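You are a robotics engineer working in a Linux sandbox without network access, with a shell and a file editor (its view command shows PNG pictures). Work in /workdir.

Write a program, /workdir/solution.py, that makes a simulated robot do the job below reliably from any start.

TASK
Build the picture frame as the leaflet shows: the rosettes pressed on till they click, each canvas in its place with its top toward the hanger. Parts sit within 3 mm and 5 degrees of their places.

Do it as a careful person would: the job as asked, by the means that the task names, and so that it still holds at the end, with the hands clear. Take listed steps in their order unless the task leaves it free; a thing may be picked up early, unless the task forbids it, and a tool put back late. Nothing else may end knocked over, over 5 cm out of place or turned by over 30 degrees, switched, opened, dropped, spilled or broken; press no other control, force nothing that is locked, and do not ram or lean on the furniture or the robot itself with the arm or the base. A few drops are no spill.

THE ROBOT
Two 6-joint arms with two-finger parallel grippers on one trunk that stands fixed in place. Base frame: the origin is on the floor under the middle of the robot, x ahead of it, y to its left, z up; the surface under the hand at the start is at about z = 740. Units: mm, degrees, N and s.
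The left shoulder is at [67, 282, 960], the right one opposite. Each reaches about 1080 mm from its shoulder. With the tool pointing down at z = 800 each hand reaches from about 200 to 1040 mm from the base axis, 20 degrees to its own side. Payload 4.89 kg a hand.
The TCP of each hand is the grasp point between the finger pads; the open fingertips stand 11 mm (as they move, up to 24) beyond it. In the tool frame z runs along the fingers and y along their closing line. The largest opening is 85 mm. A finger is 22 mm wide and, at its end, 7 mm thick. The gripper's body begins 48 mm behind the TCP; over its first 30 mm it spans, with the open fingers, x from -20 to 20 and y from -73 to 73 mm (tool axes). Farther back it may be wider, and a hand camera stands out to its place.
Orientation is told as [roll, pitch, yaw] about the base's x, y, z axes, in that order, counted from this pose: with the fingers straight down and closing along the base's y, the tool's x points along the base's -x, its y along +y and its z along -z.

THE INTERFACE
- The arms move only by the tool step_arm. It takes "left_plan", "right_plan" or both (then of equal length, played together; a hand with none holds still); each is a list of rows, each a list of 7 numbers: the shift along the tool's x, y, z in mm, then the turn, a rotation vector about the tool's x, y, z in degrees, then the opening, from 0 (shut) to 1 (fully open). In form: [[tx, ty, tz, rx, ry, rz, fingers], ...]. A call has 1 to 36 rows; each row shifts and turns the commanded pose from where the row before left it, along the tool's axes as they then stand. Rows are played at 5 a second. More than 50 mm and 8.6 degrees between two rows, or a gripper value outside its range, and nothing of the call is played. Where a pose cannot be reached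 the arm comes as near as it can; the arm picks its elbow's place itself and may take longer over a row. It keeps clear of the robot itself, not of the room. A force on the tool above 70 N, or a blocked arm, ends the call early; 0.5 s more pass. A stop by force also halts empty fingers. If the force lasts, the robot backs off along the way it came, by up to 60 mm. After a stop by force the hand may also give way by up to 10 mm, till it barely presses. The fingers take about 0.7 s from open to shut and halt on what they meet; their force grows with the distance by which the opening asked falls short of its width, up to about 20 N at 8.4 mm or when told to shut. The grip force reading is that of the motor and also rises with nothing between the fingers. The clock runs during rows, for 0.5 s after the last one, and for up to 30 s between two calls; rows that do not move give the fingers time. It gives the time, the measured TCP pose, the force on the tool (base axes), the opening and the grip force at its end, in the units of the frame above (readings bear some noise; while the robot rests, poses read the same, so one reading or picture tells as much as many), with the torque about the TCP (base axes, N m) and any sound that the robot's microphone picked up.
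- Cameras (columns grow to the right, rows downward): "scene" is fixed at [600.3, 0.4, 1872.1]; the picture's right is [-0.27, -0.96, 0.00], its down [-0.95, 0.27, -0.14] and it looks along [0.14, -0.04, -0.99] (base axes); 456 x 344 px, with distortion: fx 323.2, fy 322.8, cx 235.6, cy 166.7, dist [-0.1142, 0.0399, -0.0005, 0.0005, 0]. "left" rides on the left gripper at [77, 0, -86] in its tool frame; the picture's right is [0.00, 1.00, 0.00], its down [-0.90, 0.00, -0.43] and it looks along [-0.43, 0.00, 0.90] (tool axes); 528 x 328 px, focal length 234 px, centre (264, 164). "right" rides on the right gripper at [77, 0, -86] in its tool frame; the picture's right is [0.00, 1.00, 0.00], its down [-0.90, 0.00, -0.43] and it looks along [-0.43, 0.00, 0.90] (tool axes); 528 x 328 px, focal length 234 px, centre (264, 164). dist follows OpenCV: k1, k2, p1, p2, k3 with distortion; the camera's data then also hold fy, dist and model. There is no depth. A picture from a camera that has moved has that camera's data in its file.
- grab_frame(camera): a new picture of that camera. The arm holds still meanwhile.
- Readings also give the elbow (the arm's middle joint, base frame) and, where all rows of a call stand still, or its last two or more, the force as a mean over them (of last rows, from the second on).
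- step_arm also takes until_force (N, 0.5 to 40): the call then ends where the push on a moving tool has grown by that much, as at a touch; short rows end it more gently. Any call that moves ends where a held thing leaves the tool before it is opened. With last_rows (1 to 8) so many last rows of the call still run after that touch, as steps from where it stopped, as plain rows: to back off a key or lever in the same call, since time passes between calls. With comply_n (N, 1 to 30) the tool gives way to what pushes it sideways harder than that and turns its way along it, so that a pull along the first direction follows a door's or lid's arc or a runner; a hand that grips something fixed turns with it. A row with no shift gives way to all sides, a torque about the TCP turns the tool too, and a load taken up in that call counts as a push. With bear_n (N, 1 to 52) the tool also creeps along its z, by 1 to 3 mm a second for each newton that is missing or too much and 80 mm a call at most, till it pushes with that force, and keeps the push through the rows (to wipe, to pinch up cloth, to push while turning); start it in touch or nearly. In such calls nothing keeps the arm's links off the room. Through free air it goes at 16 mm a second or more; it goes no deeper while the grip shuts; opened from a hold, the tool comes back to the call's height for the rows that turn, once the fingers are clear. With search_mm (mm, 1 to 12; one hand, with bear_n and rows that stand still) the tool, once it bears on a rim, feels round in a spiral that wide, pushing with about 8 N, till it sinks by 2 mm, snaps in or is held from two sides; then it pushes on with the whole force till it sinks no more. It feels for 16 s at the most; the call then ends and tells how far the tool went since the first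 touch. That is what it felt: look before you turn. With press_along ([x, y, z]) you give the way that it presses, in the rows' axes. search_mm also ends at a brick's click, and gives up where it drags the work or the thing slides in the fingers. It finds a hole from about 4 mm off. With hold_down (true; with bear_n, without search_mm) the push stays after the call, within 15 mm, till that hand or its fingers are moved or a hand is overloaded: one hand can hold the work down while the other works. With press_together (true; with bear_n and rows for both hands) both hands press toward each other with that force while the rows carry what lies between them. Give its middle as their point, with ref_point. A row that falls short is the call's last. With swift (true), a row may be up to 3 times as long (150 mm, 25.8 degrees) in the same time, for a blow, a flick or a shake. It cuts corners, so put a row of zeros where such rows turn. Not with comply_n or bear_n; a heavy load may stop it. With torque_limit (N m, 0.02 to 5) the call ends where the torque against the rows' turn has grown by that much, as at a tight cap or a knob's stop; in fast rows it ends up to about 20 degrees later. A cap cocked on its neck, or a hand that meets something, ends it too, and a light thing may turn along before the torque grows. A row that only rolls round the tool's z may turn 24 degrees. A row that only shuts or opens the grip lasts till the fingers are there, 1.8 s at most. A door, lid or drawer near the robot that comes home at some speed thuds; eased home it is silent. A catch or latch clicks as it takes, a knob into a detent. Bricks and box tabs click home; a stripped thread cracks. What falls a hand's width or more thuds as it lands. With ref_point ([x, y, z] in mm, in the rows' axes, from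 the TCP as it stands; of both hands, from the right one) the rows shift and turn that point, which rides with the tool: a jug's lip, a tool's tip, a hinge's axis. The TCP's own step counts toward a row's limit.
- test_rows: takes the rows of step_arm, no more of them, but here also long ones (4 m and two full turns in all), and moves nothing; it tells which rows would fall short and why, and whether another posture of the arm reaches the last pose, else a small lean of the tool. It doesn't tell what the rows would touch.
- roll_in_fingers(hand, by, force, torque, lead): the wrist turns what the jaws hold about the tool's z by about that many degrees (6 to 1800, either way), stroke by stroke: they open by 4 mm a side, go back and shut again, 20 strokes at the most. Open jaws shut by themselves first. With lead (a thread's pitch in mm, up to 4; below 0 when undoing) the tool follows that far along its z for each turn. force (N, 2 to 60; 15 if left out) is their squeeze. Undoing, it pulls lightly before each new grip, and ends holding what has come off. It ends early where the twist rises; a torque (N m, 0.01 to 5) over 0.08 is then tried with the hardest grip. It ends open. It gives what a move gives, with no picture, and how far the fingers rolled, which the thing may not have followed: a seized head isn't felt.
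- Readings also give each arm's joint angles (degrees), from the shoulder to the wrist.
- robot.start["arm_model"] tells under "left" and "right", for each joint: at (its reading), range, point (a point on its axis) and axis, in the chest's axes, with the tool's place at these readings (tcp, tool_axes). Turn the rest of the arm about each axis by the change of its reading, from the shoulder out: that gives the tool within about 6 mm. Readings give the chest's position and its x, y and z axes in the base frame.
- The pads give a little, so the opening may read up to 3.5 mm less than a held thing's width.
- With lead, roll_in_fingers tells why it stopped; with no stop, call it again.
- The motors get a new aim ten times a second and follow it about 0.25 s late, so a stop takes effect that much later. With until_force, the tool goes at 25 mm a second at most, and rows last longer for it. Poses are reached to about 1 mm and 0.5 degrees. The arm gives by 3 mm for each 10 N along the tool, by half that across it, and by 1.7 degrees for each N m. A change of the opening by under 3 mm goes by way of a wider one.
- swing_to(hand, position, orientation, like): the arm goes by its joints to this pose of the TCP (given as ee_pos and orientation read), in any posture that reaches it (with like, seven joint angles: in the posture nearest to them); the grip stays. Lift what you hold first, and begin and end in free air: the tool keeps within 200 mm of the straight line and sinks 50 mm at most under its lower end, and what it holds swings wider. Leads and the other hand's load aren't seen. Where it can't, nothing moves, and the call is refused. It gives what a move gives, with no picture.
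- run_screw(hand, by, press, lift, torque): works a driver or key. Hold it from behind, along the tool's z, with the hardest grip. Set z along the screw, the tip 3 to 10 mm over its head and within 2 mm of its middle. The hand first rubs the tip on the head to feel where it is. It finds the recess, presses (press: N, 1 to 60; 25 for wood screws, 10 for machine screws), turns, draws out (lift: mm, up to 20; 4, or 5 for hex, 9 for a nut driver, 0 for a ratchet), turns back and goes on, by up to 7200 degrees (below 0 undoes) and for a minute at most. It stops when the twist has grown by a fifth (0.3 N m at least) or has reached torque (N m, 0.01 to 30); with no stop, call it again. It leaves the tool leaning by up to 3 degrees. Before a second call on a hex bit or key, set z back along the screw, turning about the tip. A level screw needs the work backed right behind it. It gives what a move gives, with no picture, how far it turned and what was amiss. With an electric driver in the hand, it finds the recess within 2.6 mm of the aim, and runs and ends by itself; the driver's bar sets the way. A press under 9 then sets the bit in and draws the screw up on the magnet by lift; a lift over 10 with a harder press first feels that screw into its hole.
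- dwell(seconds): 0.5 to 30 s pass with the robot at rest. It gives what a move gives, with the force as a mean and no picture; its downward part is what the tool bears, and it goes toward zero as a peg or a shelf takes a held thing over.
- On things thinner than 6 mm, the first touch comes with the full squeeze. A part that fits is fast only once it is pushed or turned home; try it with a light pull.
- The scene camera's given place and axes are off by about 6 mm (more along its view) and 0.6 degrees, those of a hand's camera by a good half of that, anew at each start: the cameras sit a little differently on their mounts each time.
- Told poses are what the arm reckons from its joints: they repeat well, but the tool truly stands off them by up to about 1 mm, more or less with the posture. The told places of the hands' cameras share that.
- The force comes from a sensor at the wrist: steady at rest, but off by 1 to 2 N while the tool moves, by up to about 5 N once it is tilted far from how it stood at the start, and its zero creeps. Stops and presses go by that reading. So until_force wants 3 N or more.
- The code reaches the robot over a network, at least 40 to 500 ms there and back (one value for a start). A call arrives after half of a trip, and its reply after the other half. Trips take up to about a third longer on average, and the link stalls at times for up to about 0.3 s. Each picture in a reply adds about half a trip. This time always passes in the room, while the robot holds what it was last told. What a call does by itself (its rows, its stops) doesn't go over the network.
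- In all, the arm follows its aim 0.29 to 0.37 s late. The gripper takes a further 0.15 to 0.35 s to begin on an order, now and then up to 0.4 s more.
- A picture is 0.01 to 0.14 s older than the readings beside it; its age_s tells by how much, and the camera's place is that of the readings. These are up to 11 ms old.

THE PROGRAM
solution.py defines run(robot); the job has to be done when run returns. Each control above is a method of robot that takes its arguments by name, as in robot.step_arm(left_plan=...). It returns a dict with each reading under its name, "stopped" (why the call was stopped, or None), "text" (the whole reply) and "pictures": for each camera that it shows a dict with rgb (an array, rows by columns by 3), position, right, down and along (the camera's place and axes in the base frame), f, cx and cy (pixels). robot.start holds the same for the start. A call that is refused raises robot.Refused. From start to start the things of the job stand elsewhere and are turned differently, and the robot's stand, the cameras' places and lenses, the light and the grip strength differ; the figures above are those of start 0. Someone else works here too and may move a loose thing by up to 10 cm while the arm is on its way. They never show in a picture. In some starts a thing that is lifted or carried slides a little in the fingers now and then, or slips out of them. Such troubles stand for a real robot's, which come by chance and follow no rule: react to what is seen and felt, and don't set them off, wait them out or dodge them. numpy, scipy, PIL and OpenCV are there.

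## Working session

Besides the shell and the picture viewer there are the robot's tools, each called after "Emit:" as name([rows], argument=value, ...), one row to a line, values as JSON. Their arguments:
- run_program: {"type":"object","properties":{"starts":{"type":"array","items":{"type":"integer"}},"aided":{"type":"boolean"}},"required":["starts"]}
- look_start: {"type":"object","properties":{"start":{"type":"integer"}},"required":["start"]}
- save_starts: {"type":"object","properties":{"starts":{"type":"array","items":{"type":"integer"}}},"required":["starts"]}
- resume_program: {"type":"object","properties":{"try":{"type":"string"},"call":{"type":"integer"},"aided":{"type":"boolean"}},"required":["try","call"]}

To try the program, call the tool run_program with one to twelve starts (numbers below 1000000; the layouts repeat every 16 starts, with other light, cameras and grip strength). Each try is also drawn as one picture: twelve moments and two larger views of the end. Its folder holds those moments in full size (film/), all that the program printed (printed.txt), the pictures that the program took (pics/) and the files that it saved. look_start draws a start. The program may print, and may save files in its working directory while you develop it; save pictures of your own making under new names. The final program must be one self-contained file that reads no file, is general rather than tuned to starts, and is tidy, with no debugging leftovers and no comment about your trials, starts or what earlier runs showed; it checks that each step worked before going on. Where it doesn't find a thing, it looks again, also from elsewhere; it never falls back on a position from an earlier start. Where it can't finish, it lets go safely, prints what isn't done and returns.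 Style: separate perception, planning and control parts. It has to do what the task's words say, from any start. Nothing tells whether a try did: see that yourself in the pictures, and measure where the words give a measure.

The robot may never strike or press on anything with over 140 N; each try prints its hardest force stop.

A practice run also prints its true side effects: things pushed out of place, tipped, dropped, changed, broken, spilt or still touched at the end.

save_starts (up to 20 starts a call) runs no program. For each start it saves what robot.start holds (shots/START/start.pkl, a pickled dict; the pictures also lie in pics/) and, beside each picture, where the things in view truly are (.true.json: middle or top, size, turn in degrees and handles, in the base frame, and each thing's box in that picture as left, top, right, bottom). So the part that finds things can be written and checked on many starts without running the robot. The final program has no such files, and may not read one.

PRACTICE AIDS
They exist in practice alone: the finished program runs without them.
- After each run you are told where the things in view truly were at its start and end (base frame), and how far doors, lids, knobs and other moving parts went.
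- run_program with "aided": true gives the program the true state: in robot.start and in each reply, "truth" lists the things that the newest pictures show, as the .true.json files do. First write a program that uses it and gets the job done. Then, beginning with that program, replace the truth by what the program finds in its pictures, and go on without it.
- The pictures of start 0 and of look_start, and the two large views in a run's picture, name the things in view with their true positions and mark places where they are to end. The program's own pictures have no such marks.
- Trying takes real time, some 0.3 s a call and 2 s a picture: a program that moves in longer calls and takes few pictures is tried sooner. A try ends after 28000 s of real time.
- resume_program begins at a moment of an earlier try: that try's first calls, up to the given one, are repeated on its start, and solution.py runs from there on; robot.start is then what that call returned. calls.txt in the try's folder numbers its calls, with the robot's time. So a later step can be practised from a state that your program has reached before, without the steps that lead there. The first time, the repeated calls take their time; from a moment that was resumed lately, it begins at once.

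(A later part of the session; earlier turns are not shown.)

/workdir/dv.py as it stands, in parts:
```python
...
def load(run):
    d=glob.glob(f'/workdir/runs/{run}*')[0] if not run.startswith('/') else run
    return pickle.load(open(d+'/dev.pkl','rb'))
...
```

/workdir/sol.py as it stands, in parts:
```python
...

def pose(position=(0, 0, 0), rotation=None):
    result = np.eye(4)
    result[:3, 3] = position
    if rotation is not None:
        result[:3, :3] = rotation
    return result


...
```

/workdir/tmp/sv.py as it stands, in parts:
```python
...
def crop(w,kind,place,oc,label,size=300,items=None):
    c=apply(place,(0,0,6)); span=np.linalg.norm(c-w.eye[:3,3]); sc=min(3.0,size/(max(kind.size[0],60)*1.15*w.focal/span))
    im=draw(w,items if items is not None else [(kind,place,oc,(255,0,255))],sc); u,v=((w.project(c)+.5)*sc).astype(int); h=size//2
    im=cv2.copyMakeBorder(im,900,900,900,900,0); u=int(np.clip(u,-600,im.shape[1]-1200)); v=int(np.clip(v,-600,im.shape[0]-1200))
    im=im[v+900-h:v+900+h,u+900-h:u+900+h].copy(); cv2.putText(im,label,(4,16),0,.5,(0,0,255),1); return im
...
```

Emit:
run_program(starts=[212,213,214,215,216,217,218,219,220,221,222,223], aided=false)

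```text
start 212: the program ran to its end; ended at 938 s after 412 calls; force stops 0; side effects: none; picture: runs/027_start212/film.png
truly, at the start (base frame, mm): backing board middle [848.0, -100.0, 754.0], turned -88.0 degrees; long frame rail middle [657.0, -103.0, 747.0], turned -87.0 degrees; short frame rail middle [839.0, -368.0, 747.0], turned 68.0 degrees; long frame rail middle [712.0, -62.0, 747.0], turned -93.0 degrees; short frame rail middle [1033.0, -357.0, 747.0], turned -93.0 degrees; long divider middle [1000.0, -66.0, 746.0], turned -78.0 degrees; short divider middle [746.0, -580.0, 746.0], turned -53.0 degrees; short divider middle [947.0, -328.0, 746.0], turned 105.0 degrees; small hill canvas middle [810.0, 282.0, 749.0], turned 126.0 degrees; small palm canvas middle [754.0, 159.0, 749.0], turned 78.0 degrees; small sunflower canvas middle [973.0, 319.0, 749.0], turned 78.0 degrees; small harbour canvas middle [892.0, 129.0, 749.0], turned -125.0 degrees; small cat canvas middle [700.0, 301.0, 749.0], turned 141.0 degrees; small poppy canvas middle [995.0, 122.0, 749.0], turned -130.0 degrees; corner rosette middle [975.0, -513.0, 747.0], turned 110.0 degrees; corner rosette middle [864.0, -529.0, 747.0], turned 160.0 degrees
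truly, at the end (base frame, mm): backing board middle [848.0, -100.0, 754.0], turned -88.0 degrees; long frame rail middle [769.0, -104.0, 755.0], turned 92.0 degrees; short frame rail middle [842.0, -228.0, 755.0], turned 2.0 degrees; long frame rail middle [905.0, -98.0, 755.0], turned 92.0 degrees; short frame rail middle [832.0, 27.0, 755.0], turned -178.0 degrees; long divider middle [837.0, -100.0, 754.0], turned -88.0 degrees; short divider middle [839.0, -140.0, 754.0], turned -178.0 degrees; short divider middle [836.0, -60.0, 754.0], turned 2.0 degrees; small hill canvas middle [864.0, -19.0, 760.0], turned -88.0 degrees; small palm canvas middle [867.0, -98.0, 760.0], turned -88.0 degrees; small sunflower canvas middle [871.0, -178.0, 760.0], turned -88.0 degrees; small harbour canvas middle [803.0, -22.0, 760.0], turned -88.0 degrees; small cat canvas middle [807.0, -101.0, 760.0], turned -88.0 degrees; small poppy canvas middle [810.0, -182.0, 760.0], turned -88.0 degrees; corner rosette middle [899.0, 29.0, 769.0], turned -179.0 degrees; corner rosette middle [910.0, -225.0, 769.0], turned 47.0 degrees
the frame is built

start 213: the program ran to its end; ended at 997 s after 435 calls; force stops 0; side effects: none; picture: runs/027_start213/film.png
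truly, at the start (base frame, mm): backing board middle [844.0, -28.0, 754.0], turned -88.0 degrees; long frame rail middle [651.0, -118.0, 747.0], turned -89.0 degrees; short frame rail middle [699.0, -363.0, 747.0], turned 71.0 degrees; long frame rail middle [707.0, -58.0, 747.0], turned -89.0 degrees; short frame rail middle [885.0, -279.0, 747.0], turned -12.0 degrees; long divider middle [990.0, -104.0, 746.0], turned 81.0 degrees; short divider middle [1019.0, -302.0, 746.0], turned 108.0 degrees; short divider middle [1006.0, -440.0, 746.0], turned 80.0 degrees; small hill canvas middle [925.0, 383.0, 749.0], turned 161.0 degrees; small palm canvas middle [663.0, 145.0, 749.0], turned 11.0 degrees; small sunflower canvas middle [990.0, 135.0, 749.0], turned -94.0 degrees; small harbour canvas middle [961.0, 280.0, 749.0], turned -91.0 degrees; small cat canvas middle [876.0, 201.0, 749.0], turned 110.0 degrees; small poppy canvas middle [693.0, 259.0, 749.0], turned 151.0 degrees; corner rosette middle [773.0, -401.0, 747.0], turned 89.0 degrees; corner rosette middle [768.0, -543.0, 747.0], turned -170.0 degrees
truly, at the end (base frame, mm): backing board middle [845.0, -27.0, 754.0], turned -88.0 degrees; long frame rail middle [902.0, -26.0, 755.0], turned 91.0 degrees; short frame rail middle [830.0, 101.0, 755.0], turned 2.0 degrees; long frame rail middle [766.0, -29.0, 755.0], turned 92.0 degrees; short frame rail middle [837.0, -155.0, 755.0], turned -178.0 degrees; long divider middle [833.0, -26.0, 754.0], turned 92.0 degrees; short divider middle [832.0, 14.0, 755.0], turned -178.0 degrees; short divider middle [835.0, -66.0, 754.0], turned 2.0 degrees; small hill canvas middle [862.0, 54.0, 760.0], turned -88.0 degrees; small palm canvas middle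 [864.0, -25.0, 760.0], turned -88.0 degrees; small sunflower canvas middle [866.0, -107.0, 760.0], turned -89.0 degrees; small harbour canvas middle [801.0, 52.0, 760.0], turned -88.0 degrees; small cat canvas middle [803.0, -26.0, 760.0], turned -88.0 degrees; small poppy canvas middle [806.0, -106.0, 760.0], turned -88.0 degrees; corner rosette middle [770.0, -156.0, 769.0], turned 1.0 degrees; corner rosette middle [898.0, 102.0, 769.0], turned 91.0 degrees
the top rail does not show in its place
the right arm was stopped: stopped in row 19 (right hand): the held thing left the tool; the commanded pose is now the measured one
the frame is built

start 214: the program ran to its end; ended at 681 s after 358 calls; force stops 0; side effects: none; picture: runs/027_start214/film.png
truly, at the start (base frame, mm): backing board middle [846.0, 27.0, 754.0], turned -90.0 degrees; long frame rail middle [656.0, -35.0, 747.0], turned -88.0 degrees; short frame rail middle [854.0, -178.0, 747.0], turned 13.0 degrees; long frame rail middle [715.0, -6.0, 747.0], turned -95.0 degrees; short frame rail middle [799.0, -269.0, 747.0], turned -1.0 degrees; long divider middle [980.0, -6.0, 746.0], turned -85.0 degrees; short divider middle [1000.0, -358.0, 746.0], turned -178.0 degrees; short divider middle [836.0, -484.0, 746.0], turned -178.0 degrees; small hill canvas middle [761.0, 264.0, 749.0], turned -174.0 degrees; small palm canvas middle [998.0, 225.0, 749.0], turned 88.0 degrees; small sunflower canvas middle [946.0, 370.0, 749.0], turned -106.0 degrees; small harbour canvas middle [921.0, 239.0, 749.0], turned -99.0 degrees; small cat canvas middle [714.0, 391.0, 749.0], turned 4.0 degrees; small poppy canvas middle [839.0, 369.0, 749.0], turned -154.0 degrees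; corner rosette middle [961.0, -409.0, 747.0], turned 149.0 degrees; corner rosette middle [820.0, -393.0, 747.0], turned 56.0 degrees
truly, at the end (base frame, mm): backing board middle [846.0, 26.0, 754.0], turned -91.0 degrees; long frame rail middle [902.0, 26.0, 755.0], turned 89.0 degrees; short frame rail middle [833.0, -102.0, 755.0], turned 0.0 degrees; long frame rail middle [766.0, 27.0, 755.0], turned 89.0 degrees; short frame rail middle [836.0, 154.0, 755.0], turned 179.0 degrees; long divider middle [834.0, 27.0, 754.0], turned -91.0 degrees; short divider middle [834.0, 67.0, 754.0], turned 179.0 degrees; short divider middle [833.0, -13.0, 754.0], turned 179.0 degrees; small hill canvas middle [866.0, 107.0, 760.0], turned -91.0 degrees; small palm canvas middle [864.0, 27.0, 760.0], turned -91.0 degrees; small sunflower canvas middle [864.0, -53.0, 760.0], turned -91.0 degrees; small harbour canvas middle [804.0, 107.0, 760.0], turned -91.0 degrees; small cat canvas middle [803.0, 28.0, 760.0], turned -91.0 degrees; small poppy canvas middle [802.0, -52.0, 760.0], turned -91.0 degrees; corner rosette middle [901.0, -102.0, 769.0], turned 44.0 degrees; corner rosette middle [768.0, 154.0, 769.0], turned -47.0 degrees
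the frame is built

start 215: the program ran to its end; ended at 1020 s after 495 calls; force stops 0; side effects: none; picture: runs/027_start215/film.png
truly, at the start (base frame, mm): backing board middle [872.0, -45.0, 754.0], turned -89.0 degrees; long frame rail middle [649.0, -69.0, 747.0], turned -93.0 degrees; short frame rail middle [1045.0, -229.0, 747.0], turned 94.0 degrees; long frame rail middle [734.0, -76.0, 747.0], turned -87.0 degrees; short frame rail middle [708.0, -497.0, 747.0], turned 130.0 degrees; long divider middle [1012.0, -16.0, 746.0], turned -93.0 degrees; short divider middle [1015.0, -404.0, 746.0], turned -152.0 degrees; short divider middle [888.0, -472.0, 746.0], turned 0.0 degrees; small hill canvas middle [852.0, 420.0, 749.0], turned -51.0 degrees; small palm canvas middle [678.0, 151.0, 749.0], turned -142.0 degrees; small sunflower canvas middle [1010.0, 364.0, 749.0], turned -61.0 degrees; small harbour canvas middle [904.0, 197.0, 749.0], turned -93.0 degrees; small cat canvas middle [788.0, 318.0, 749.0], turned -120.0 degrees; small poppy canvas middle [800.0, 179.0, 749.0], turned 42.0 degrees; corner rosette middle [909.0, -293.0, 747.0], turned 9.0 degrees; corner rosette middle [710.0, -381.0, 747.0], turned -136.0 degrees
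truly, at the end (base frame, mm): backing board middle [892.0, -105.0, 754.0], turned -90.0 degrees; long frame rail middle [813.0, -105.0, 755.0], turned 90.0 degrees; short frame rail middle [881.0, 23.0, 755.0], turned -180.0 degrees; long frame rail middle [949.0, -105.0, 755.0], turned 90.0 degrees; short frame rail middle [881.0, -233.0, 755.0], turned 0.0 degrees; long divider middle [880.0, -105.0, 754.0], turned 90.0 degrees; short divider middle [880.0, -65.0, 754.0], turned 180.0 degrees; short divider middle [880.0, -144.0, 754.0], turned 0.0 degrees; small hill canvas middle [910.0, -25.0, 760.0], turned -90.0 degrees; small palm canvas middle [912.0, -104.0, 760.0], turned -90.0 degrees; small sunflower canvas middle [912.0, -185.0, 760.0], turned -90.0 degrees; small harbour canvas middle [850.0, -24.0, 760.0], turned -90.0 degrees; small cat canvas middle [850.0, -104.0, 760.0], turned -90.0 degrees; small poppy canvas middle [851.0, -184.0, 760.0], turned -90.0 degrees; corner rosette middle [949.0, -232.0, 769.0], turned -90.0 degrees; corner rosette middle [814.0, -232.0, 769.0], turned 135.0 degrees
the right camera's views of the board do not agree
the fingers did not get round the rosette
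the frame is built

start 216: the program ran to its end; ended at 778 s after 367 calls; force stops 0; side effects: none; picture: runs/027_start216/film.png
truly, at the start (base frame, mm): backing board middle [855.0, -73.0, 754.0], turned -93.0 degrees; long frame rail middle [662.0, -138.0, 747.0], turned -85.0 degrees; short frame rail middle [891.0, -305.0, 747.0], turned 5.0 degrees; long frame rail middle [726.0, -94.0, 747.0], turned -91.0 degrees; short frame rail middle [882.0, -365.0, 747.0], turned -3.0 degrees; long divider middle [1031.0, -68.0, 746.0], turned 93.0 degrees; short divider middle [807.0, -452.0, 746.0], turned -176.0 degrees; short divider middle [717.0, -527.0, 746.0], turned -121.0 degrees; small hill canvas middle [987.0, 152.0, 749.0], turned -76.0 degrees; small palm canvas middle [751.0, 130.0, 749.0], turned 124.0 degrees; small sunflower canvas middle [882.0, 149.0, 749.0], turned 49.0 degrees; small harbour canvas middle [978.0, 308.0, 749.0], turned -177.0 degrees; small cat canvas middle [758.0, 282.0, 749.0], turned 98.0 degrees; small poppy canvas middle [658.0, 267.0, 749.0], turned 167.0 degrees; corner rosette middle [798.0, -255.0, 747.0], turned 83.0 degrees; corner rosette middle [837.0, -566.0, 747.0], turned -170.0 degrees
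truly, at the end (base frame, mm): backing board middle [854.0, -73.0, 754.0], turned -92.0 degrees; long frame rail middle [911.0, -75.0, 755.0], turned 88.0 degrees; short frame rail middle [849.0, 55.0, 755.0], turned 178.0 degrees; long frame rail middle [775.0, -69.0, 755.0], turned 88.0 degrees; short frame rail middle [837.0, -200.0, 755.0], turned -3.0 degrees; long divider middle [842.0, -71.0, 754.0], turned -92.0 degrees; short divider middle [840.0, -111.0, 754.0], turned 178.0 degrees; short divider middle [844.0, -32.0, 754.0], turned 178.0 degrees; small hill canvas middle [875.0, 7.0, 760.0], turned -92.0 degrees; small palm canvas middle [874.0, -73.0, 760.0], turned -92.0 degrees; small sunflower canvas middle [869.0, -153.0, 760.0], turned -93.0 degrees; small harbour canvas middle [815.0, 8.0, 760.0], turned -92.0 degrees; small cat canvas middle [812.0, -70.0, 760.0], turned -92.0 degrees; small poppy canvas middle [809.0, -151.0, 760.0], turned -93.0 degrees; corner rosette middle [770.0, -197.0, 769.0], turned -3.0 degrees; corner rosette middle [905.0, -203.0, 769.0], turned 88.0 degrees
the frame is built

start 217: the program ran to its end; ended at 809 s after 357 calls; force stops 0; side effects: none; picture: runs/027_start217/film.png
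truly, at the start (base frame, mm): backing board middle [853.0, 56.0, 754.0], turned -90.0 degrees; long frame rail middle [650.0, 17.0, 747.0], turned 78.0 degrees; short frame rail middle [753.0, -433.0, 747.0], turned 136.0 degrees; long frame rail middle [729.0, 43.0, 747.0], turned -88.0 degrees; short frame rail middle [939.0, -177.0, 747.0], turned 8.0 degrees; long divider middle [918.0, -115.0, 746.0], turned -177.0 degrees; short divider middle [837.0, -317.0, 746.0], turned 4.0 degrees; short divider middle [681.0, -297.0, 746.0], turned -1.0 degrees; small hill canvas middle [824.0, 299.0, 749.0], turned 41.0 degrees; small palm canvas middle [678.0, 239.0, 749.0], turned -100.0 degrees; small sunflower canvas middle [698.0, 377.0, 749.0], turned -55.0 degrees; small harbour canvas middle [973.0, 246.0, 749.0], turned -160.0 degrees; small cat canvas middle [993.0, 397.0, 749.0], turned -141.0 degrees; small poppy canvas middle [759.0, 494.0, 749.0], turned -123.0 degrees; corner rosette middle [819.0, -200.0, 747.0], turned -41.0 degrees; corner rosette middle [930.0, -315.0, 747.0], turned 167.0 degrees
truly, at the end (base frame, mm): backing board middle [848.0, 60.0, 754.0], turned -92.0 degrees; long frame rail middle [905.0, 57.0, 755.0], turned -92.0 degrees; short frame rail middle [842.0, 188.0, 755.0], turned -2.0 degrees; long frame rail middle [769.0, 62.0, 755.0], turned 88.0 degrees; short frame rail middle [832.0, -67.0, 755.0], turned -2.0 degrees; long divider middle [837.0, 61.0, 754.0], turned 88.0 degrees; short divider middle [835.0, 21.0, 754.0], turned 178.0 degrees; short divider middle [838.0, 100.0, 754.0], turned 178.0 degrees; small hill canvas middle [871.0, 139.0, 760.0], turned -92.0 degrees; small palm canvas middle [868.0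, 60.0, 760.0], turned -92.0 degrees; small sunflower canvas middle [864.0, -20.0, 760.0], turned -93.0 degrees; small harbour canvas middle [810.0, 142.0, 760.0], turned -92.0 degrees; small cat canvas middle [806.0, 62.0, 760.0], turned -92.0 degrees; small poppy canvas middle [804.0, -18.0, 760.0], turned -92.0 degrees; corner rosette middle [764.0, -64.0, 769.0], turned -137.0 degrees; corner rosette middle [899.0, -69.0, 769.0], turned 88.0 degrees
the long divider is not where it was
the frame is built

start 218: the program ran to its end; ended at 1090 s after 464 calls; force stops 0; side effects: none; picture: runs/027_start218/film.png
truly, at the start (base frame, mm): backing board middle [864.0, 10.0, 754.0], turned -85.0 degrees; long frame rail middle [654.0, 20.0, 747.0], turned -87.0 degrees; short frame rail middle [738.0, -221.0, 747.0], turned 178.0 degrees; long frame rail middle [728.0, -1.0, 747.0], turned 93.0 degrees; short frame rail middle [961.0, -215.0, 747.0], turned 29.0 degrees; long divider middle [1030.0, 74.0, 746.0], turned 86.0 degrees; short divider middle [932.0, -305.0, 746.0], turned -175.0 degrees; short divider middle [740.0, -480.0, 746.0], turned -27.0 degrees; small hill canvas middle [848.0, 309.0, 749.0], turned -107.0 degrees; small palm canvas middle [686.0, 228.0, 749.0], turned -7.0 degrees; small sunflower canvas middle [943.0, 274.0, 749.0], turned -89.0 degrees; small harbour canvas middle [663.0, 326.0, 749.0], turned -100.0 degrees; small cat canvas middle [882.0, 424.0, 749.0], turned 153.0 degrees; small poppy canvas middle [1039.0, 310.0, 749.0], turned -67.0 degrees; corner rosette middle [726.0, -171.0, 747.0], turned 64.0 degrees; corner rosette middle [751.0, -381.0, 747.0], turned -145.0 degrees
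truly, at the end (base frame, mm): backing board middle [867.0, 10.0, 754.0], turned -86.0 degrees; long frame rail middle [924.0, 14.0, 755.0], turned 94.0 degrees; short frame rail middle [847.0, 137.0, 755.0], turned 4.0 degrees; long frame rail middle [788.0, 4.0, 755.0], turned -86.0 degrees; short frame rail middle [865.0, -118.0, 755.0], turned -176.0 degrees; long divider middle [855.0, 10.0, 754.0], turned 94.0 degrees; short divider middle [858.0, -30.0, 755.0], turned -176.0 degrees; short divider middle [853.0, 50.0, 755.0], turned -176.0 degrees; small hill canvas middle [881.0, 92.0, 760.0], turned -86.0 degrees; small palm canvas middle [886.0, 13.0, 760.0], turned -86.0 degrees; small sunflower canvas middle [890.0, -68.0, 760.0], turned -86.0 degrees; small harbour canvas middle [819.0, 88.0, 760.0], turned -86.0 degrees; small cat canvas middle [824.0, 8.0, 760.0], turned -86.0 degrees; small poppy canvas middle [831.0, -72.0, 760.0], turned -86.0 degrees; corner rosette middle [914.0, 141.0, 769.0], turned 4.0 degrees; corner rosette middle [798.0, -123.0, 769.0], turned 139.0 degrees
the right short divider does not show in its place
no way to fetch the left short divider
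the frame is built

start 219: the program ran to its end; ended at 732 s after 367 calls; force stops 0; side effects: none; picture: runs/027_start219/film.png
truly, at the start (base frame, mm): backing board middle [843.0, 58.0, 754.0], turned -91.0 degrees; long frame rail middle [667.0, 61.0, 747.0], turned 85.0 degrees; short frame rail middle [838.0, -163.0, 747.0], turned 21.0 degrees; long frame rail middle [721.0, 50.0, 747.0], turned -90.0 degrees; short frame rail middle [974.0, -255.0, 747.0], turned -19.0 degrees; long divider middle [1019.0, 333.0, 746.0], turned 83.0 degrees; short divider middle [887.0, -380.0, 746.0], turned 32.0 degrees; short divider middle [737.0, -439.0, 746.0], turned -22.0 degrees; small hill canvas middle [887.0, 494.0, 749.0], turned -3.0 degrees; small palm canvas middle [664.0, 268.0, 749.0], turned 173.0 degrees; small sunflower canvas middle [898.0, 352.0, 749.0], turned 76.0 degrees; small harbour canvas middle [1002.0, 14.0, 749.0], turned 129.0 degrees; small cat canvas middle [675.0, 436.0, 749.0], turned -66.0 degrees; small poppy canvas middle [798.0, 405.0, 749.0], turned -163.0 degrees; corner rosette middle [651.0, -245.0, 747.0], turned -90.0 degrees; corner rosette middle [841.0, -245.0, 747.0], turned 44.0 degrees
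truly, at the end (base frame, mm): backing board middle [843.0, 58.0, 754.0], turned -90.0 degrees; long frame rail middle [763.0, 59.0, 755.0], turned -90.0 degrees; short frame rail middle [831.0, -69.0, 755.0], turned 0.0 degrees; long frame rail middle [899.0, 58.0, 755.0], turned 90.0 degrees; short frame rail middle [833.0, 186.0, 755.0], turned 0.0 degrees; long divider middle [832.0, 58.0, 754.0], turned -91.0 degrees; short divider middle [831.0, 19.0, 754.0], turned 0.0 degrees; short divider middle [832.0, 97.0, 754.0], turned 180.0 degrees; small hill canvas middle [863.0, 138.0, 760.0], turned -90.0 degrees; small palm canvas middle [861.0, 58.0, 760.0], turned -90.0 degrees; small sunflower canvas middle [861.0, -20.0, 760.0], turned -90.0 degrees; small harbour canvas middle [802.0, 138.0, 760.0], turned -90.0 degrees; small cat canvas middle [801.0, 58.0, 760.0], turned -90.0 degrees; small poppy canvas middle [800.0, -22.0, 760.0], turned -90.0 degrees; corner rosette middle [765.0, 186.0, 769.0], turned 179.0 degrees; corner rosette middle [898.0, -70.0, 769.0], turned -44.0 degrees
the frame is built

start 220: the program ran to its end; ended at 971 s after 411 calls; force stops 0; side effects: none; picture: runs/027_start220/film.png
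truly, at the start (base frame, mm): backing board middle [866.0, 43.0, 754.0], turned -89.0 degrees; long frame rail middle [652.0, 0.0, 747.0], turned -93.0 degrees; short frame rail middle [871.0, -146.0, 747.0], turned -10.0 degrees; long frame rail middle [718.0, 18.0, 747.0], turned -96.0 degrees; short frame rail middle [932.0, -208.0, 747.0], turned -5.0 degrees; long divider middle [1004.0, 120.0, 746.0], turned -92.0 degrees; short divider middle [809.0, -276.0, 746.0], turned 79.0 degrees; short divider middle [904.0, -297.0, 746.0], turned 135.0 degrees; small hill canvas middle [844.0, 439.0, 749.0], turned 63.0 degrees; small palm canvas middle [916.0, 260.0, 749.0], turned 95.0 degrees; small sunflower canvas middle [836.0, 284.0, 749.0], turned -68.0 degrees; small harbour canvas middle [955.0, 405.0, 749.0], turned 34.0 degrees; small cat canvas middle [700.0, 394.0, 749.0], turned -90.0 degrees; small poppy canvas middle [693.0, 263.0, 749.0], turned 100.0 degrees; corner rosette middle [850.0, -435.0, 747.0], turned 44.0 degrees; corner rosette middle [729.0, -163.0, 747.0], turned 52.0 degrees
truly, at the end (base frame, mm): backing board middle [867.0, 44.0, 754.0], turned -88.0 degrees; long frame rail middle [924.0, 47.0, 755.0], turned 92.0 degrees; short frame rail middle [852.0, 172.0, 755.0], turned 2.0 degrees; long frame rail middle [789.0, 42.0, 755.0], turned 92.0 degrees; short frame rail middle [861.0, -83.0, 755.0], turned 2.0 degrees; long divider middle [857.0, 45.0, 754.0], turned -88.0 degrees; short divider middle [855.0, 85.0, 754.0], turned 2.0 degrees; short divider middle [857.0, 5.0, 754.0], turned 2.0 degrees; small hill canvas middle [884.0, 126.0, 760.0], turned -88.0 degrees; small palm canvas middle [887.0, 47.0, 760.0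], turned -88.0 degrees; small sunflower canvas middle [889.0, -33.0, 760.0], turned -88.0 degrees; small harbour canvas middle [823.0, 124.0, 760.0], turned -88.0 degrees; small cat canvas middle [826.0, 45.0, 760.0], turned -88.0 degrees; small poppy canvas middle [829.0, -36.0, 760.0], turned -88.0 degrees; corner rosette middle [928.0, -81.0, 769.0], turned -45.0 degrees; corner rosette middle [920.0, 173.0, 769.0], turned -43.0 degrees
the short rail has left the fingers
the rosette is not where it was
the frame is built

start 221: the program ran to its end; ended at 840 s after 393 calls; force stops 0; side effects: none; picture: runs/027_start221/film.png
truly, at the start (base frame, mm): backing board middle [869.0, -20.0, 754.0], turned -90.0 degrees; long frame rail middle [661.0, -32.0, 747.0], turned -88.0 degrees; short frame rail middle [925.0, -211.0, 747.0], turned 1.0 degrees; long frame rail middle [741.0, -26.0, 747.0], turned -87.0 degrees; short frame rail middle [875.0, -293.0, 747.0], turned 6.0 degrees; long divider middle [1007.0, -3.0, 746.0], turned 88.0 degrees; short divider middle [960.0, -408.0, 746.0], turned -17.0 degrees; short divider middle [768.0, -372.0, 746.0], turned 91.0 degrees; small hill canvas middle [701.0, 398.0, 749.0], turned -107.0 degrees; small palm canvas middle [817.0, 317.0, 749.0], turned -8.0 degrees; small sunflower canvas middle [834.0, 468.0, 749.0], turned 121.0 degrees; small harbour canvas middle [927.0, 359.0, 749.0], turned 179.0 degrees; small cat canvas middle [883.0, 202.0, 749.0], turned -2.0 degrees; small poppy canvas middle [987.0, 192.0, 749.0], turned 156.0 degrees; corner rosette middle [691.0, -354.0, 747.0], turned -23.0 degrees; corner rosette middle [673.0, -211.0, 747.0], turned 50.0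 degrees
truly, at the end (base frame, mm): backing board middle [868.0, -19.0, 754.0], turned -90.0 degrees; long frame rail middle [925.0, -19.0, 755.0], turned 90.0 degrees; short frame rail middle [858.0, -147.0, 755.0], turned 0.0 degrees; long frame rail middle [789.0, -19.0, 755.0], turned 90.0 degrees; short frame rail middle [857.0, 108.0, 755.0], turned -180.0 degrees; long divider middle [856.0, -18.0, 754.0], turned -90.0 degrees; short divider middle [856.0, 21.0, 755.0], turned 0.0 degrees; short divider middle [857.0, -58.0, 755.0], turned 0.0 degrees; small hill canvas middle [886.0, 61.0, 760.0], turned -90.0 degrees; small palm canvas middle [887.0, -18.0, 760.0], turned -90.0 degrees; small sunflower canvas middle [888.0, -100.0, 760.0], turned -90.0 degrees; small harbour canvas middle [826.0, 61.0, 760.0], turned -90.0 degrees; small cat canvas middle [826.0, -18.0, 760.0], turned -90.0 degrees; small poppy canvas middle [827.0, -98.0, 760.0], turned -90.0 degrees; corner rosette middle [789.0, 108.0, 769.0], turned -136.0 degrees; corner rosette middle [924.0, 108.0, 769.0], turned -6.0 degrees
the rosette is not where it was
the frame is built

start 222: the program ran to its end; ended at 840 s after 396 calls; force stops 0; side effects: none; picture: runs/027_start222/film.png
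truly, at the start (base frame, mm): backing board middle [851.0, 86.0, 754.0], turned -91.0 degrees; long frame rail middle [656.0, 85.0, 747.0], turned -94.0 degrees; short frame rail middle [822.0, -112.0, 747.0], turned -7.0 degrees; long frame rail middle [720.0, 86.0, 747.0], turned -93.0 degrees; short frame rail middle [817.0, -361.0, 747.0], turned 149.0 degrees; long divider middle [979.0, 156.0, 746.0], turned -96.0 degrees; short divider middle [1025.0, 27.0, 746.0], turned 95.0 degrees; short divider middle [698.0, -155.0, 746.0], turned -85.0 degrees; small hill canvas middle [843.0, 452.0, 749.0], turned 105.0 degrees; small palm canvas middle [711.0, 297.0, 749.0], turned 149.0 degrees; small sunflower canvas middle [963.0, 504.0, 749.0], turned 21.0 degrees; small harbour canvas middle [961.0, 354.0, 749.0], turned -14.0 degrees; small cat canvas middle [687.0, 440.0, 749.0], turned 139.0 degrees; small poppy canvas middle [830.0, 333.0, 749.0], turned 13.0 degrees; corner rosette middle [951.0, -123.0, 747.0], turned 65.0 degrees; corner rosette middle [748.0, -225.0, 747.0], turned 98.0 degrees
truly, at the end (base frame, mm): backing board middle [852.0, 84.0, 754.0], turned -92.0 degrees; long frame rail middle [908.0, 83.0, 755.0], turned 88.0 degrees; short frame rail middle [843.0, 212.0, 755.0], turned 178.0 degrees; long frame rail middle [772.0, 87.0, 755.0], turned 88.0 degrees; short frame rail middle [837.0, -43.0, 755.0], turned -2.0 degrees; long divider middle [840.0, 86.0, 754.0], turned -91.0 degrees; short divider middle [841.0, 125.0, 755.0], turned 178.0 degrees; short divider middle [839.0, 46.0, 755.0], turned 178.0 degrees; small hill canvas middle [872.0, 164.0, 760.0], turned -92.0 degrees; small palm canvas middle [872.0, 85.0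, 760.0], turned -92.0 degrees; small sunflower canvas middle [868.0, 6.0, 760.0], turned -92.0 degrees; small harbour canvas middle [811.0, 166.0, 760.0], turned -92.0 degrees; small cat canvas middle [809.0, 87.0, 760.0], turned -92.0 degrees; small poppy canvas middle [807.0, 6.0, 760.0], turned -92.0 degrees; corner rosette middle [904.0, -45.0, 769.0], turned 87.0 degrees; corner rosette middle [911.0, 210.0, 769.0], turned 43.0 degrees
the left arm was stopped: stopped in row 10 (left hand): the held thing left the tool; the commanded pose is now the measured one
the frame is built

start 223: the program ran to its end; ended at 713 s after 362 calls; force stops 0; side effects: none; picture: runs/027_start223/film.png
truly, at the start (base frame, mm): backing board middle [850.0, -48.0, 754.0], turned 87.0 degrees; long frame rail middle [667.0, -120.0, 747.0], turned -85.0 degrees; short frame rail middle [806.0, -243.0, 747.0], turned 4.0 degrees; long frame rail middle [721.0, -50.0, 747.0], turned -90.0 degrees; short frame rail middle [823.0, -302.0, 747.0], turned 169.0 degrees; long divider middle [1008.0, -27.0, 746.0], turned -108.0 degrees; short divider middle [886.0, -369.0, 746.0], turned -17.0 degrees; short divider middle [976.0, -278.0, 746.0], turned -51.0 degrees; small hill canvas middle [1047.0, 282.0, 749.0], turned -100.0 degrees; small palm canvas middle [821.0, 176.0, 749.0], turned 176.0 degrees; small sunflower canvas middle [864.0, 382.0, 749.0], turned -44.0 degrees; small harbour canvas middle [708.0, 353.0, 749.0], turned -110.0 degrees; small cat canvas middle [725.0, 182.0, 749.0], turned -155.0 degrees; small poppy canvas middle [925.0, 240.0, 749.0], turned 133.0 degrees; corner rosette middle [702.0, -299.0, 747.0], turned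 -136.0 degrees; corner rosette middle [764.0, -374.0, 747.0], turned 25.0 degrees
truly, at the end (base frame, mm): backing board middle [850.0, -49.0, 754.0], turned 87.0 degrees; long frame rail middle [929.0, -54.0, 755.0], turned -93.0 degrees; short frame rail middle [869.0, 77.0, 755.0], turned 176.0 degrees; long frame rail middle [794.0, -46.0, 755.0], turned -93.0 degrees; short frame rail middle [854.0, -177.0, 755.0], turned 177.0 degrees; long divider middle [862.0, -49.0, 754.0], turned -93.0 degrees; short divider middle [860.0, -89.0, 754.0], turned -3.0 degrees; short divider middle [864.0, -10.0, 754.0], turned -3.0 degrees; small hill canvas middle [827.0, -128.0, 760.0], turned 86.0 degrees; small palm canvas middle [831.0, -48.0, 760.0], turned 87.0 degrees; small sunflower canvas middle [836.0, 31.0, 760.0], turned 87.0 degrees; small harbour canvas middle [888.0, -131.0, 760.0], turned 87.0 degrees; small cat canvas middle [892.0, -52.0, 760.0], turned 87.0 degrees; small poppy canvas middle [897.0, 28.0, 760.0], turned 87.0 degrees; corner rosette middle [936.0, 74.0, 769.0], turned -138.0 degrees; corner rosette middle [787.0, -173.0, 769.0], turned 133.0 degrees
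the frame is built
```

```bash
cd /workdir && cat tmp/chk.py; head -2 tmp/r026.txt; ls runs/027_start215 runs/027_start215/film; cat runs/027_start215/printed.txt | cut -c1-300 | head -20; head -30 runs/027_start215/calls.txt | cut -c1-200
```

```text
"""rows: start | board x y yaw | 2 long rails, 2 short rails, long div, 2 short divs, 6 canvases (x y each) [z extra ignored]"""
import sys,numpy as np
sys.path.insert(0,'/workdir'); from sol import *
np.set_printoptions(precision=1,suppress=True,linewidth=200)
K=[LONG_RAIL]*2+[SHORT_RAIL]*2+[LONG_DIVIDER]+[SHORT_DIVIDER]*2+[CANVASES[m] for m in 'hill palm sunflower harbour cat poppy'.split()]
allo=[]
for line in open(sys.argv[1]):
    v=np.array(line.split(),float); n,(x,y,yaw),P=int(v[0]),v[1:4],v[4:].reshape(-1,2)
    B=level(x,y,0,yaw)@level(0,-11.5,0); loc=apply(inverse(B),np.c_[P,0*P[:,0]])[:,:2]
    seats=np.array([min((s.seat[:2,3] for s in SLOTS if s.kind is k),key=lambda s:np.linalg.norm(s-p)) for k,p in zip(K,loc)])
    def res(a): return (apply(inverse(level(a[0],a[1],0,a[2])),np.c_[loc,0*loc[:,0]])[:,:2]-seats)
    a=least_squares(lambda a:np.r_[res(a)[:4].ravel()/0.45,a[:2]/0.3,a[2]/0.3],np.zeros(3)).x   # takes the rounding out of the board's pose
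    o=res(a); allo.append(o); d=np.hypot(*o.T)
    print(n,'worst %.1f'%d.max(),K[d.argmax()].name,'| raw %.1f'%np.hypot(*(loc-seats).T).max(),'| spine',o[4],'short',o[5:7,0],'canvas x',o[7:,0],'y',o[7:,1])
print('mean',np.mean(allo,0)[4:].T)
200 856 -73 -93 912 -77 776 -68 852 55 837 -199 844 -71 841 -111 847 -32 880 6 875 -73 871 -153 819 9 815 -70 810 -151
201 852 56 -90 909 56 773 56 841 184 841 -71 841 57 841 17 841 97 871 137 872 58 871 -22 811 137 811 58 810 -23
runs/027_start215:
calls.txt
film
film.png
pics
printed.txt
solution.py

runs/027_start215/film:
00_0s.png
01_41s.png
02_75s.png
03_120s.png
04_155s.png
05_250s.png
06_309s.png
07_435s.png
08_544s.png
09_753s.png
10_885s.png
11_1020s.png
the right camera's views of the board do not agree
the fingers did not get round the rosette
the frame is built
1 2.4 s step_arm
2 4.5 s step_arm
3 4.7 s grab_frame
4 7.4 s step_arm
5 7.5 s grab_frame
6 9.5 s step_arm
7 9.6 s grab_frame
8 12.4 s step_arm
9 12.5 s grab_frame
10 15.7 s step_arm
11 18.7 s step_arm
12 18.8 s grab_frame
13 21.6 s step_arm
14 21.7 s grab_frame
15 23.6 s step_arm
16 23.8 s grab_frame
17 26.5 s step_arm
18 26.7 s grab_frame
19 35.4 s step_arm
20 35.6 s grab_frame
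21 38.1 s step_arm
22 38.3 s grab_frame
23 40.6 s step_arm
24 40.8 s grab_frame
25 43.8 s step_arm
26 44.0 s grab_frame
27 49.1 s step_arm
28 49.3 s grab_frame
29 53.2 s step_arm
30 53.4 s grab_frame
```

View /workdir/runs/027_start215/film.png

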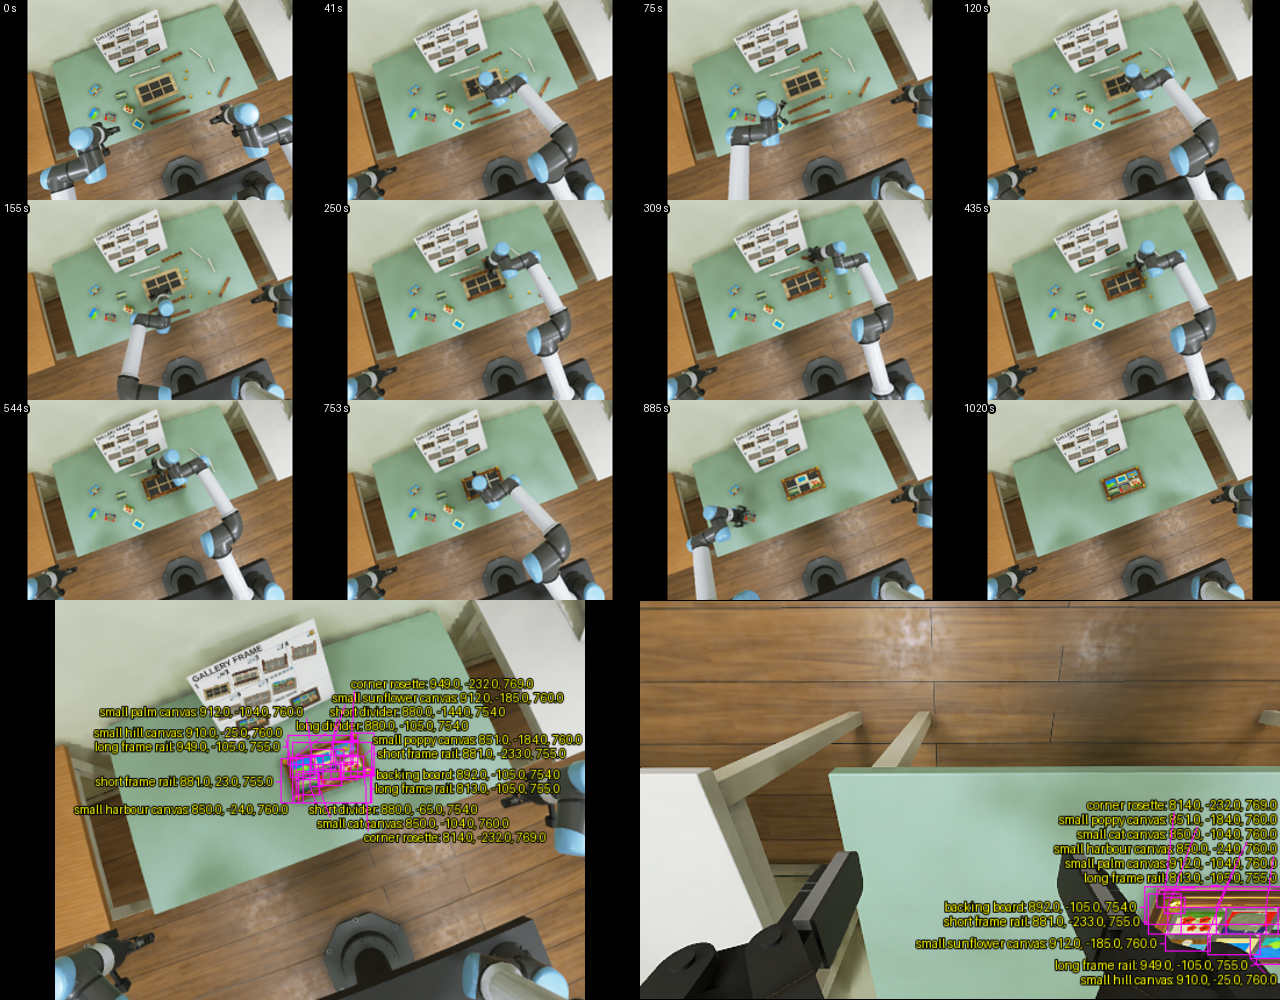

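```bash
cd /workdir && cat > tmp/r027.txt <<'E'
212 848 -100 -88 769 -104 905 -98 842 -228 832 27 837 -100 839 -140 836 -60 864 -19 867 -98 871 -178 803 -22 807 -101 810 -182
213 845 -27 -88 902 -26 766 -29 830 101 837 -155 833 -26 832 14 835 -66 862 54 864 -25 866 -107 801 52 803 -26 806 -106
214 846 26 -91 902 26 766 27 833 -102 836 154 834 27 834 67 833 -13 866 107 864 27 864 -53 804 107 803 28 802 -52
215 892 -105 -90 813 -105 949 -105 881 23 881 -233 880 -105 880 -65 880 -144 910 -25 912 -104 912 -185 850 -24 850 -104 851 -184
216 854 -73 -92 911 -75 775 -69 849 55 837 -200 842 -71 840 -111 844 -32 875 7 874 -73 869 -153 815 8 812 -70 809 -151
217 848 60 -92 905 57 769 62 842 188 832 -67 837 61 835 21 838 100 871 139 868 60 864 -20 810 142 806 62 804 -18
218 867 10 -86 924 14 788 4 847 137 865 -118 855 10 858 -30 853 50 881 92 886 13 890 -68 819 88 824 8 831 -72
219 843 58 -90 763 59 899 58 831 -69 833 186 832 58 831 19 832 97 863 138 861 58 861 -20 802 138 801 58 800 -22
220 867 44 -88 924 47 789 42 852 172 861 -83 857 45 855 85 857 5 884 126 887 47 889 -33 823 124 826 45 829 -36
221 868 -19 -90 925 -19 789 -19 858 -147 857 108 856 -18 856 21 857 -58 886 61 887 -18 888 -100 826 61 826 -18 827 -98
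222 852 84 -92 908 83 772 87 843 212 837 -43 840 86 841 125 839 46 872 164 872 85 868 6 811 166 809 87 807 6
223 850 -49 87 929 -54 794 -46 869 77 854 -177 862 -49 860 -89 864 -10 827 -128 831 -48 836 31 888 -131 892 -52 897 28
E
python3 tmp/chk.py tmp/r027.txt
python3 - <<'P'
from PIL import Image
import glob
fs=sorted(glob.glob('runs/027_start215/film/*'))[:5]
ims=[Image.open(f).convert('RGB') for f in fs]; print(ims[0].size)
W,H=ims[0].size
c=[i.crop((int(W*.3),int(H*.2),int(W*.8),int(H*.7))).resize((456,344),Image.LANCZOS) for i in ims]
o=Image.new('RGB',(456*3,344*2))
for k,i in enumerate(c): o.paste(i,(k%3*456,k//3*344))
o.save('tmp/m215.png')
P
ls runs/027_start212/pics | tail -12
```

```text
212 worst 1.6 sunflower canvas | raw 2.1 | spine [-0.6  0.2] short [-0.4 -0.8] canvas x [-0.8 -1.4 -1.  -0.2 -0.8  0.6] y [ 0.5  0.4  1.2 -0.8  0.  -0.2]
213 worst 2.3 cat canvas | raw 2.5 | spine [-1.3 -0.6] short [-1.5 -1.1] canvas x [-0.8 -1.5  0.9 -0.5 -2.1 -1.8] y [ 0.7  0.5  0.3 -0.6 -0.8  0. ]
214 worst 2.1 cat canvas | raw 2.1 | spine [-0.8 -0.3] short [-0.9 -0.6] canvas x [-1.4 -1.1 -0.8 -0.7 -1.4 -1.1] y [ 0.9 -0.2  0.7 -1.4 -1.5 -1.6]
215 worst 1.7 palm canvas | raw 1.9 | spine [-0.  -0.8] short [-0.2 -0.9] canvas x [-0.3 -1.   0.3 -1.3 -1.  -0.7] y [-0.7  1.3  1.3 -1.  -1.   0. ]
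216 worst 1.7 harbour canvas | raw 2.0 | spine [-1.3 -0.9] short [-1.1 -0.5] canvas x [-1.  -0.8 -0.3  0.6 -1.   0.4] y [-1.2  1.3 -0.1 -1.5 -1.  -0.4]
217 worst 1.7 palm canvas | raw 1.9 | spine [-0.9  0.1] short [-0.7 -0. ] canvas x [-0.4 -1.  -0.6 -1.1 -0.7 -0.4] y [ 1.3  1.3  0.4 -0.1 -1.   0. ]
218 worst 2.2 cat canvas | raw 2.0 | spine [-0.8 -0.8] short [-0.6 -1. ] canvas x [-1.1 -1.6 -0.2 -1.5 -1.  -0.4] y [ 1.1  0.5 -1.2 -1.3 -2.  -0.7]
219 worst 1.6 sunflower canvas | raw 1.7 | spine [0.3 0.5] short [-0.5  1.2] canvas x [-0.2  0.1 -1.6  0.2  0.5  0.8] y [ 1.1 -0.3  0.2 -0.2 -0.6 -1.1]
220 worst 2.0 palm canvas | raw 2.9 | spine [-0.8  0.9] short [-1.  -0.7] canvas x [-1.1 -1.7 -1.4 -1.3 -1.9 -0.5] y [ 0.9  1.1  0.2 -0.4 -0.2 -0.1]
221 worst 1.7 cat canvas | raw 2.1 | spine [-1.2 -1. ] short [-0.3 -1. ] canvas x [-0.4 -1.1  1.2 -0.5 -1.2 -0.9] y [-0.6  0.2  1.  -0.9 -1.1 -0.3]
222 worst 2.3 palm canvas | raw 2.6 | spine [-1.4 -0.2] short [-0.5 -1.2] canvas x [-0.5 -1.2 -1.8 -0.9 -1.6 -0.2] y [-0.1  1.9  0.  -1.5 -1.4 -1.3]
223 worst 1.3 harbour canvas | raw 1.6 | spine [ 0.9 -0.5] short [0.7 0.1] canvas x [-0.3  0.1 -0.5  0.2 -0.4  0.1] y [ 0.1  0.7  0.3 -1.3 -0.7 -1.1]
mean [[-0.7 -0.6 -0.5 -0.7 -1.  -0.5 -0.6 -1.  -0.4]
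 [-0.3 -0.5 -0.2  0.3  0.7  0.4 -0.9 -0.9 -0.6]]
(640, 400)
442_right.json
442_right.png
447_right.json
447_right.png
450_right.json
450_right.png
454_right.json
454_right.png
456_right.json
456_right.png
458_right.json
458_right.png
```

View /workdir/tmp/m215.png

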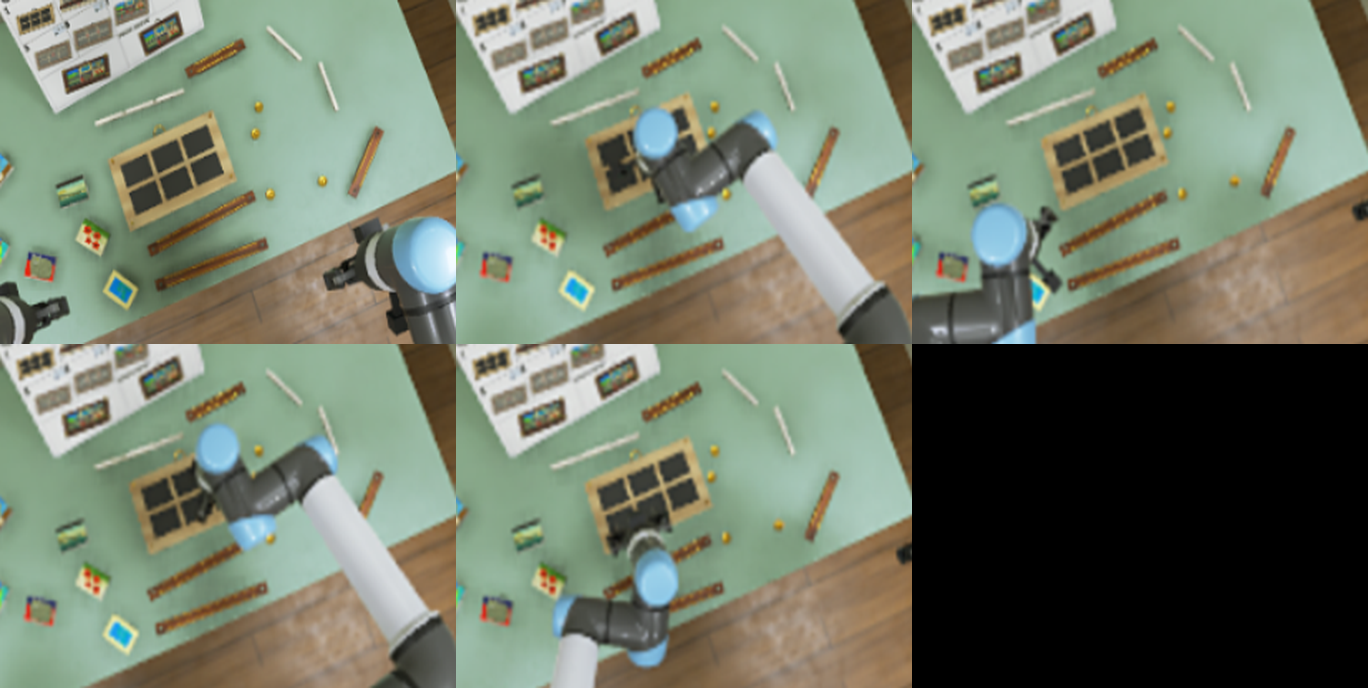

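```bash
cd /workdir && cat > tmp/ends.py <<'P'
import sys,glob,json,numpy as np,cv2
run=sys.argv[1]; rows={int(l.split()[0]):np.array(l.split(),float) for l in open(sys.argv[2])}
tiles=[]
for n,v in rows.items():
    x,y,yaw=v[1:4]; a=np.radians(yaw); ex=np.array([np.cos(a),np.sin(a),0]); ey=np.array([-np.sin(a),np.cos(a),0])
    c=np.array([x,y,765.])-11.5*ey
    u,w=np.meshgrid(np.arange(-160,160,.75),np.arange(115,-100,-.75))
    P=c+u[...,None]*ex+w[...,None]*ey
    best=None
    for f in sorted(glob.glob(f'runs/{run}_start{n}/pics/*.json'))[-6:]:
        if 'scene' in f or 'true' in f: continue
        d=json.load(open(f)); Q=P-np.array(d['position']); z=Q@np.array(d['along'])
        px=(Q@np.array(d['right']))/z*d['f']+d['cx']; py=(Q@np.array(d['down']))/z*d['f']+d['cy']
        im=cv2.imread(f.replace('.json','.png')); H,W=im.shape[:2]
        ins=((px>0)&(px<W)&(py>0)&(py<H*.72)).mean()
        if best is None or ins>=best[0]: best=(ins,cv2.remap(im,px.astype('f4'),py.astype('f4'),cv2.INTER_CUBIC),f)
    t=best[1]; cv2.putText(t,f'{n} {best[2].split("/")[-1][:-5]}',(4,14),0,.45,(0,255,255),1); tiles.append(t)
while len(tiles)%3: tiles.append(0*tiles[0])
cv2.imwrite('tmp/ends.png',np.vstack([np.hstack(tiles[i:i+3]) for i in range(0,len(tiles),3)]))
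P
cat runs/027_start212/pics/458_right.json | head -c 600; echo; python3 tmp/ends.py 027 tmp/r027.txt; for n in $(seq 212 223); do echo $n $(grep -c -i click runs/027_start$n/calls.txt); done
```

```text
{"position": [853.9, -11.2, 928.2], "right": [0.985, -0.1728, -0.0039], "down": [-0.154, -0.8878, 0.4339], "along": [-0.0785, -0.4267, -0.9009], "f": 234.0, "cx": 264.0, "cy": 164.0, "age_s": 0.119}
212 0
213 0
214 0
215 0
216 0
217 0
218 0
219 0
220 0
221 0
222 0
223 0
```

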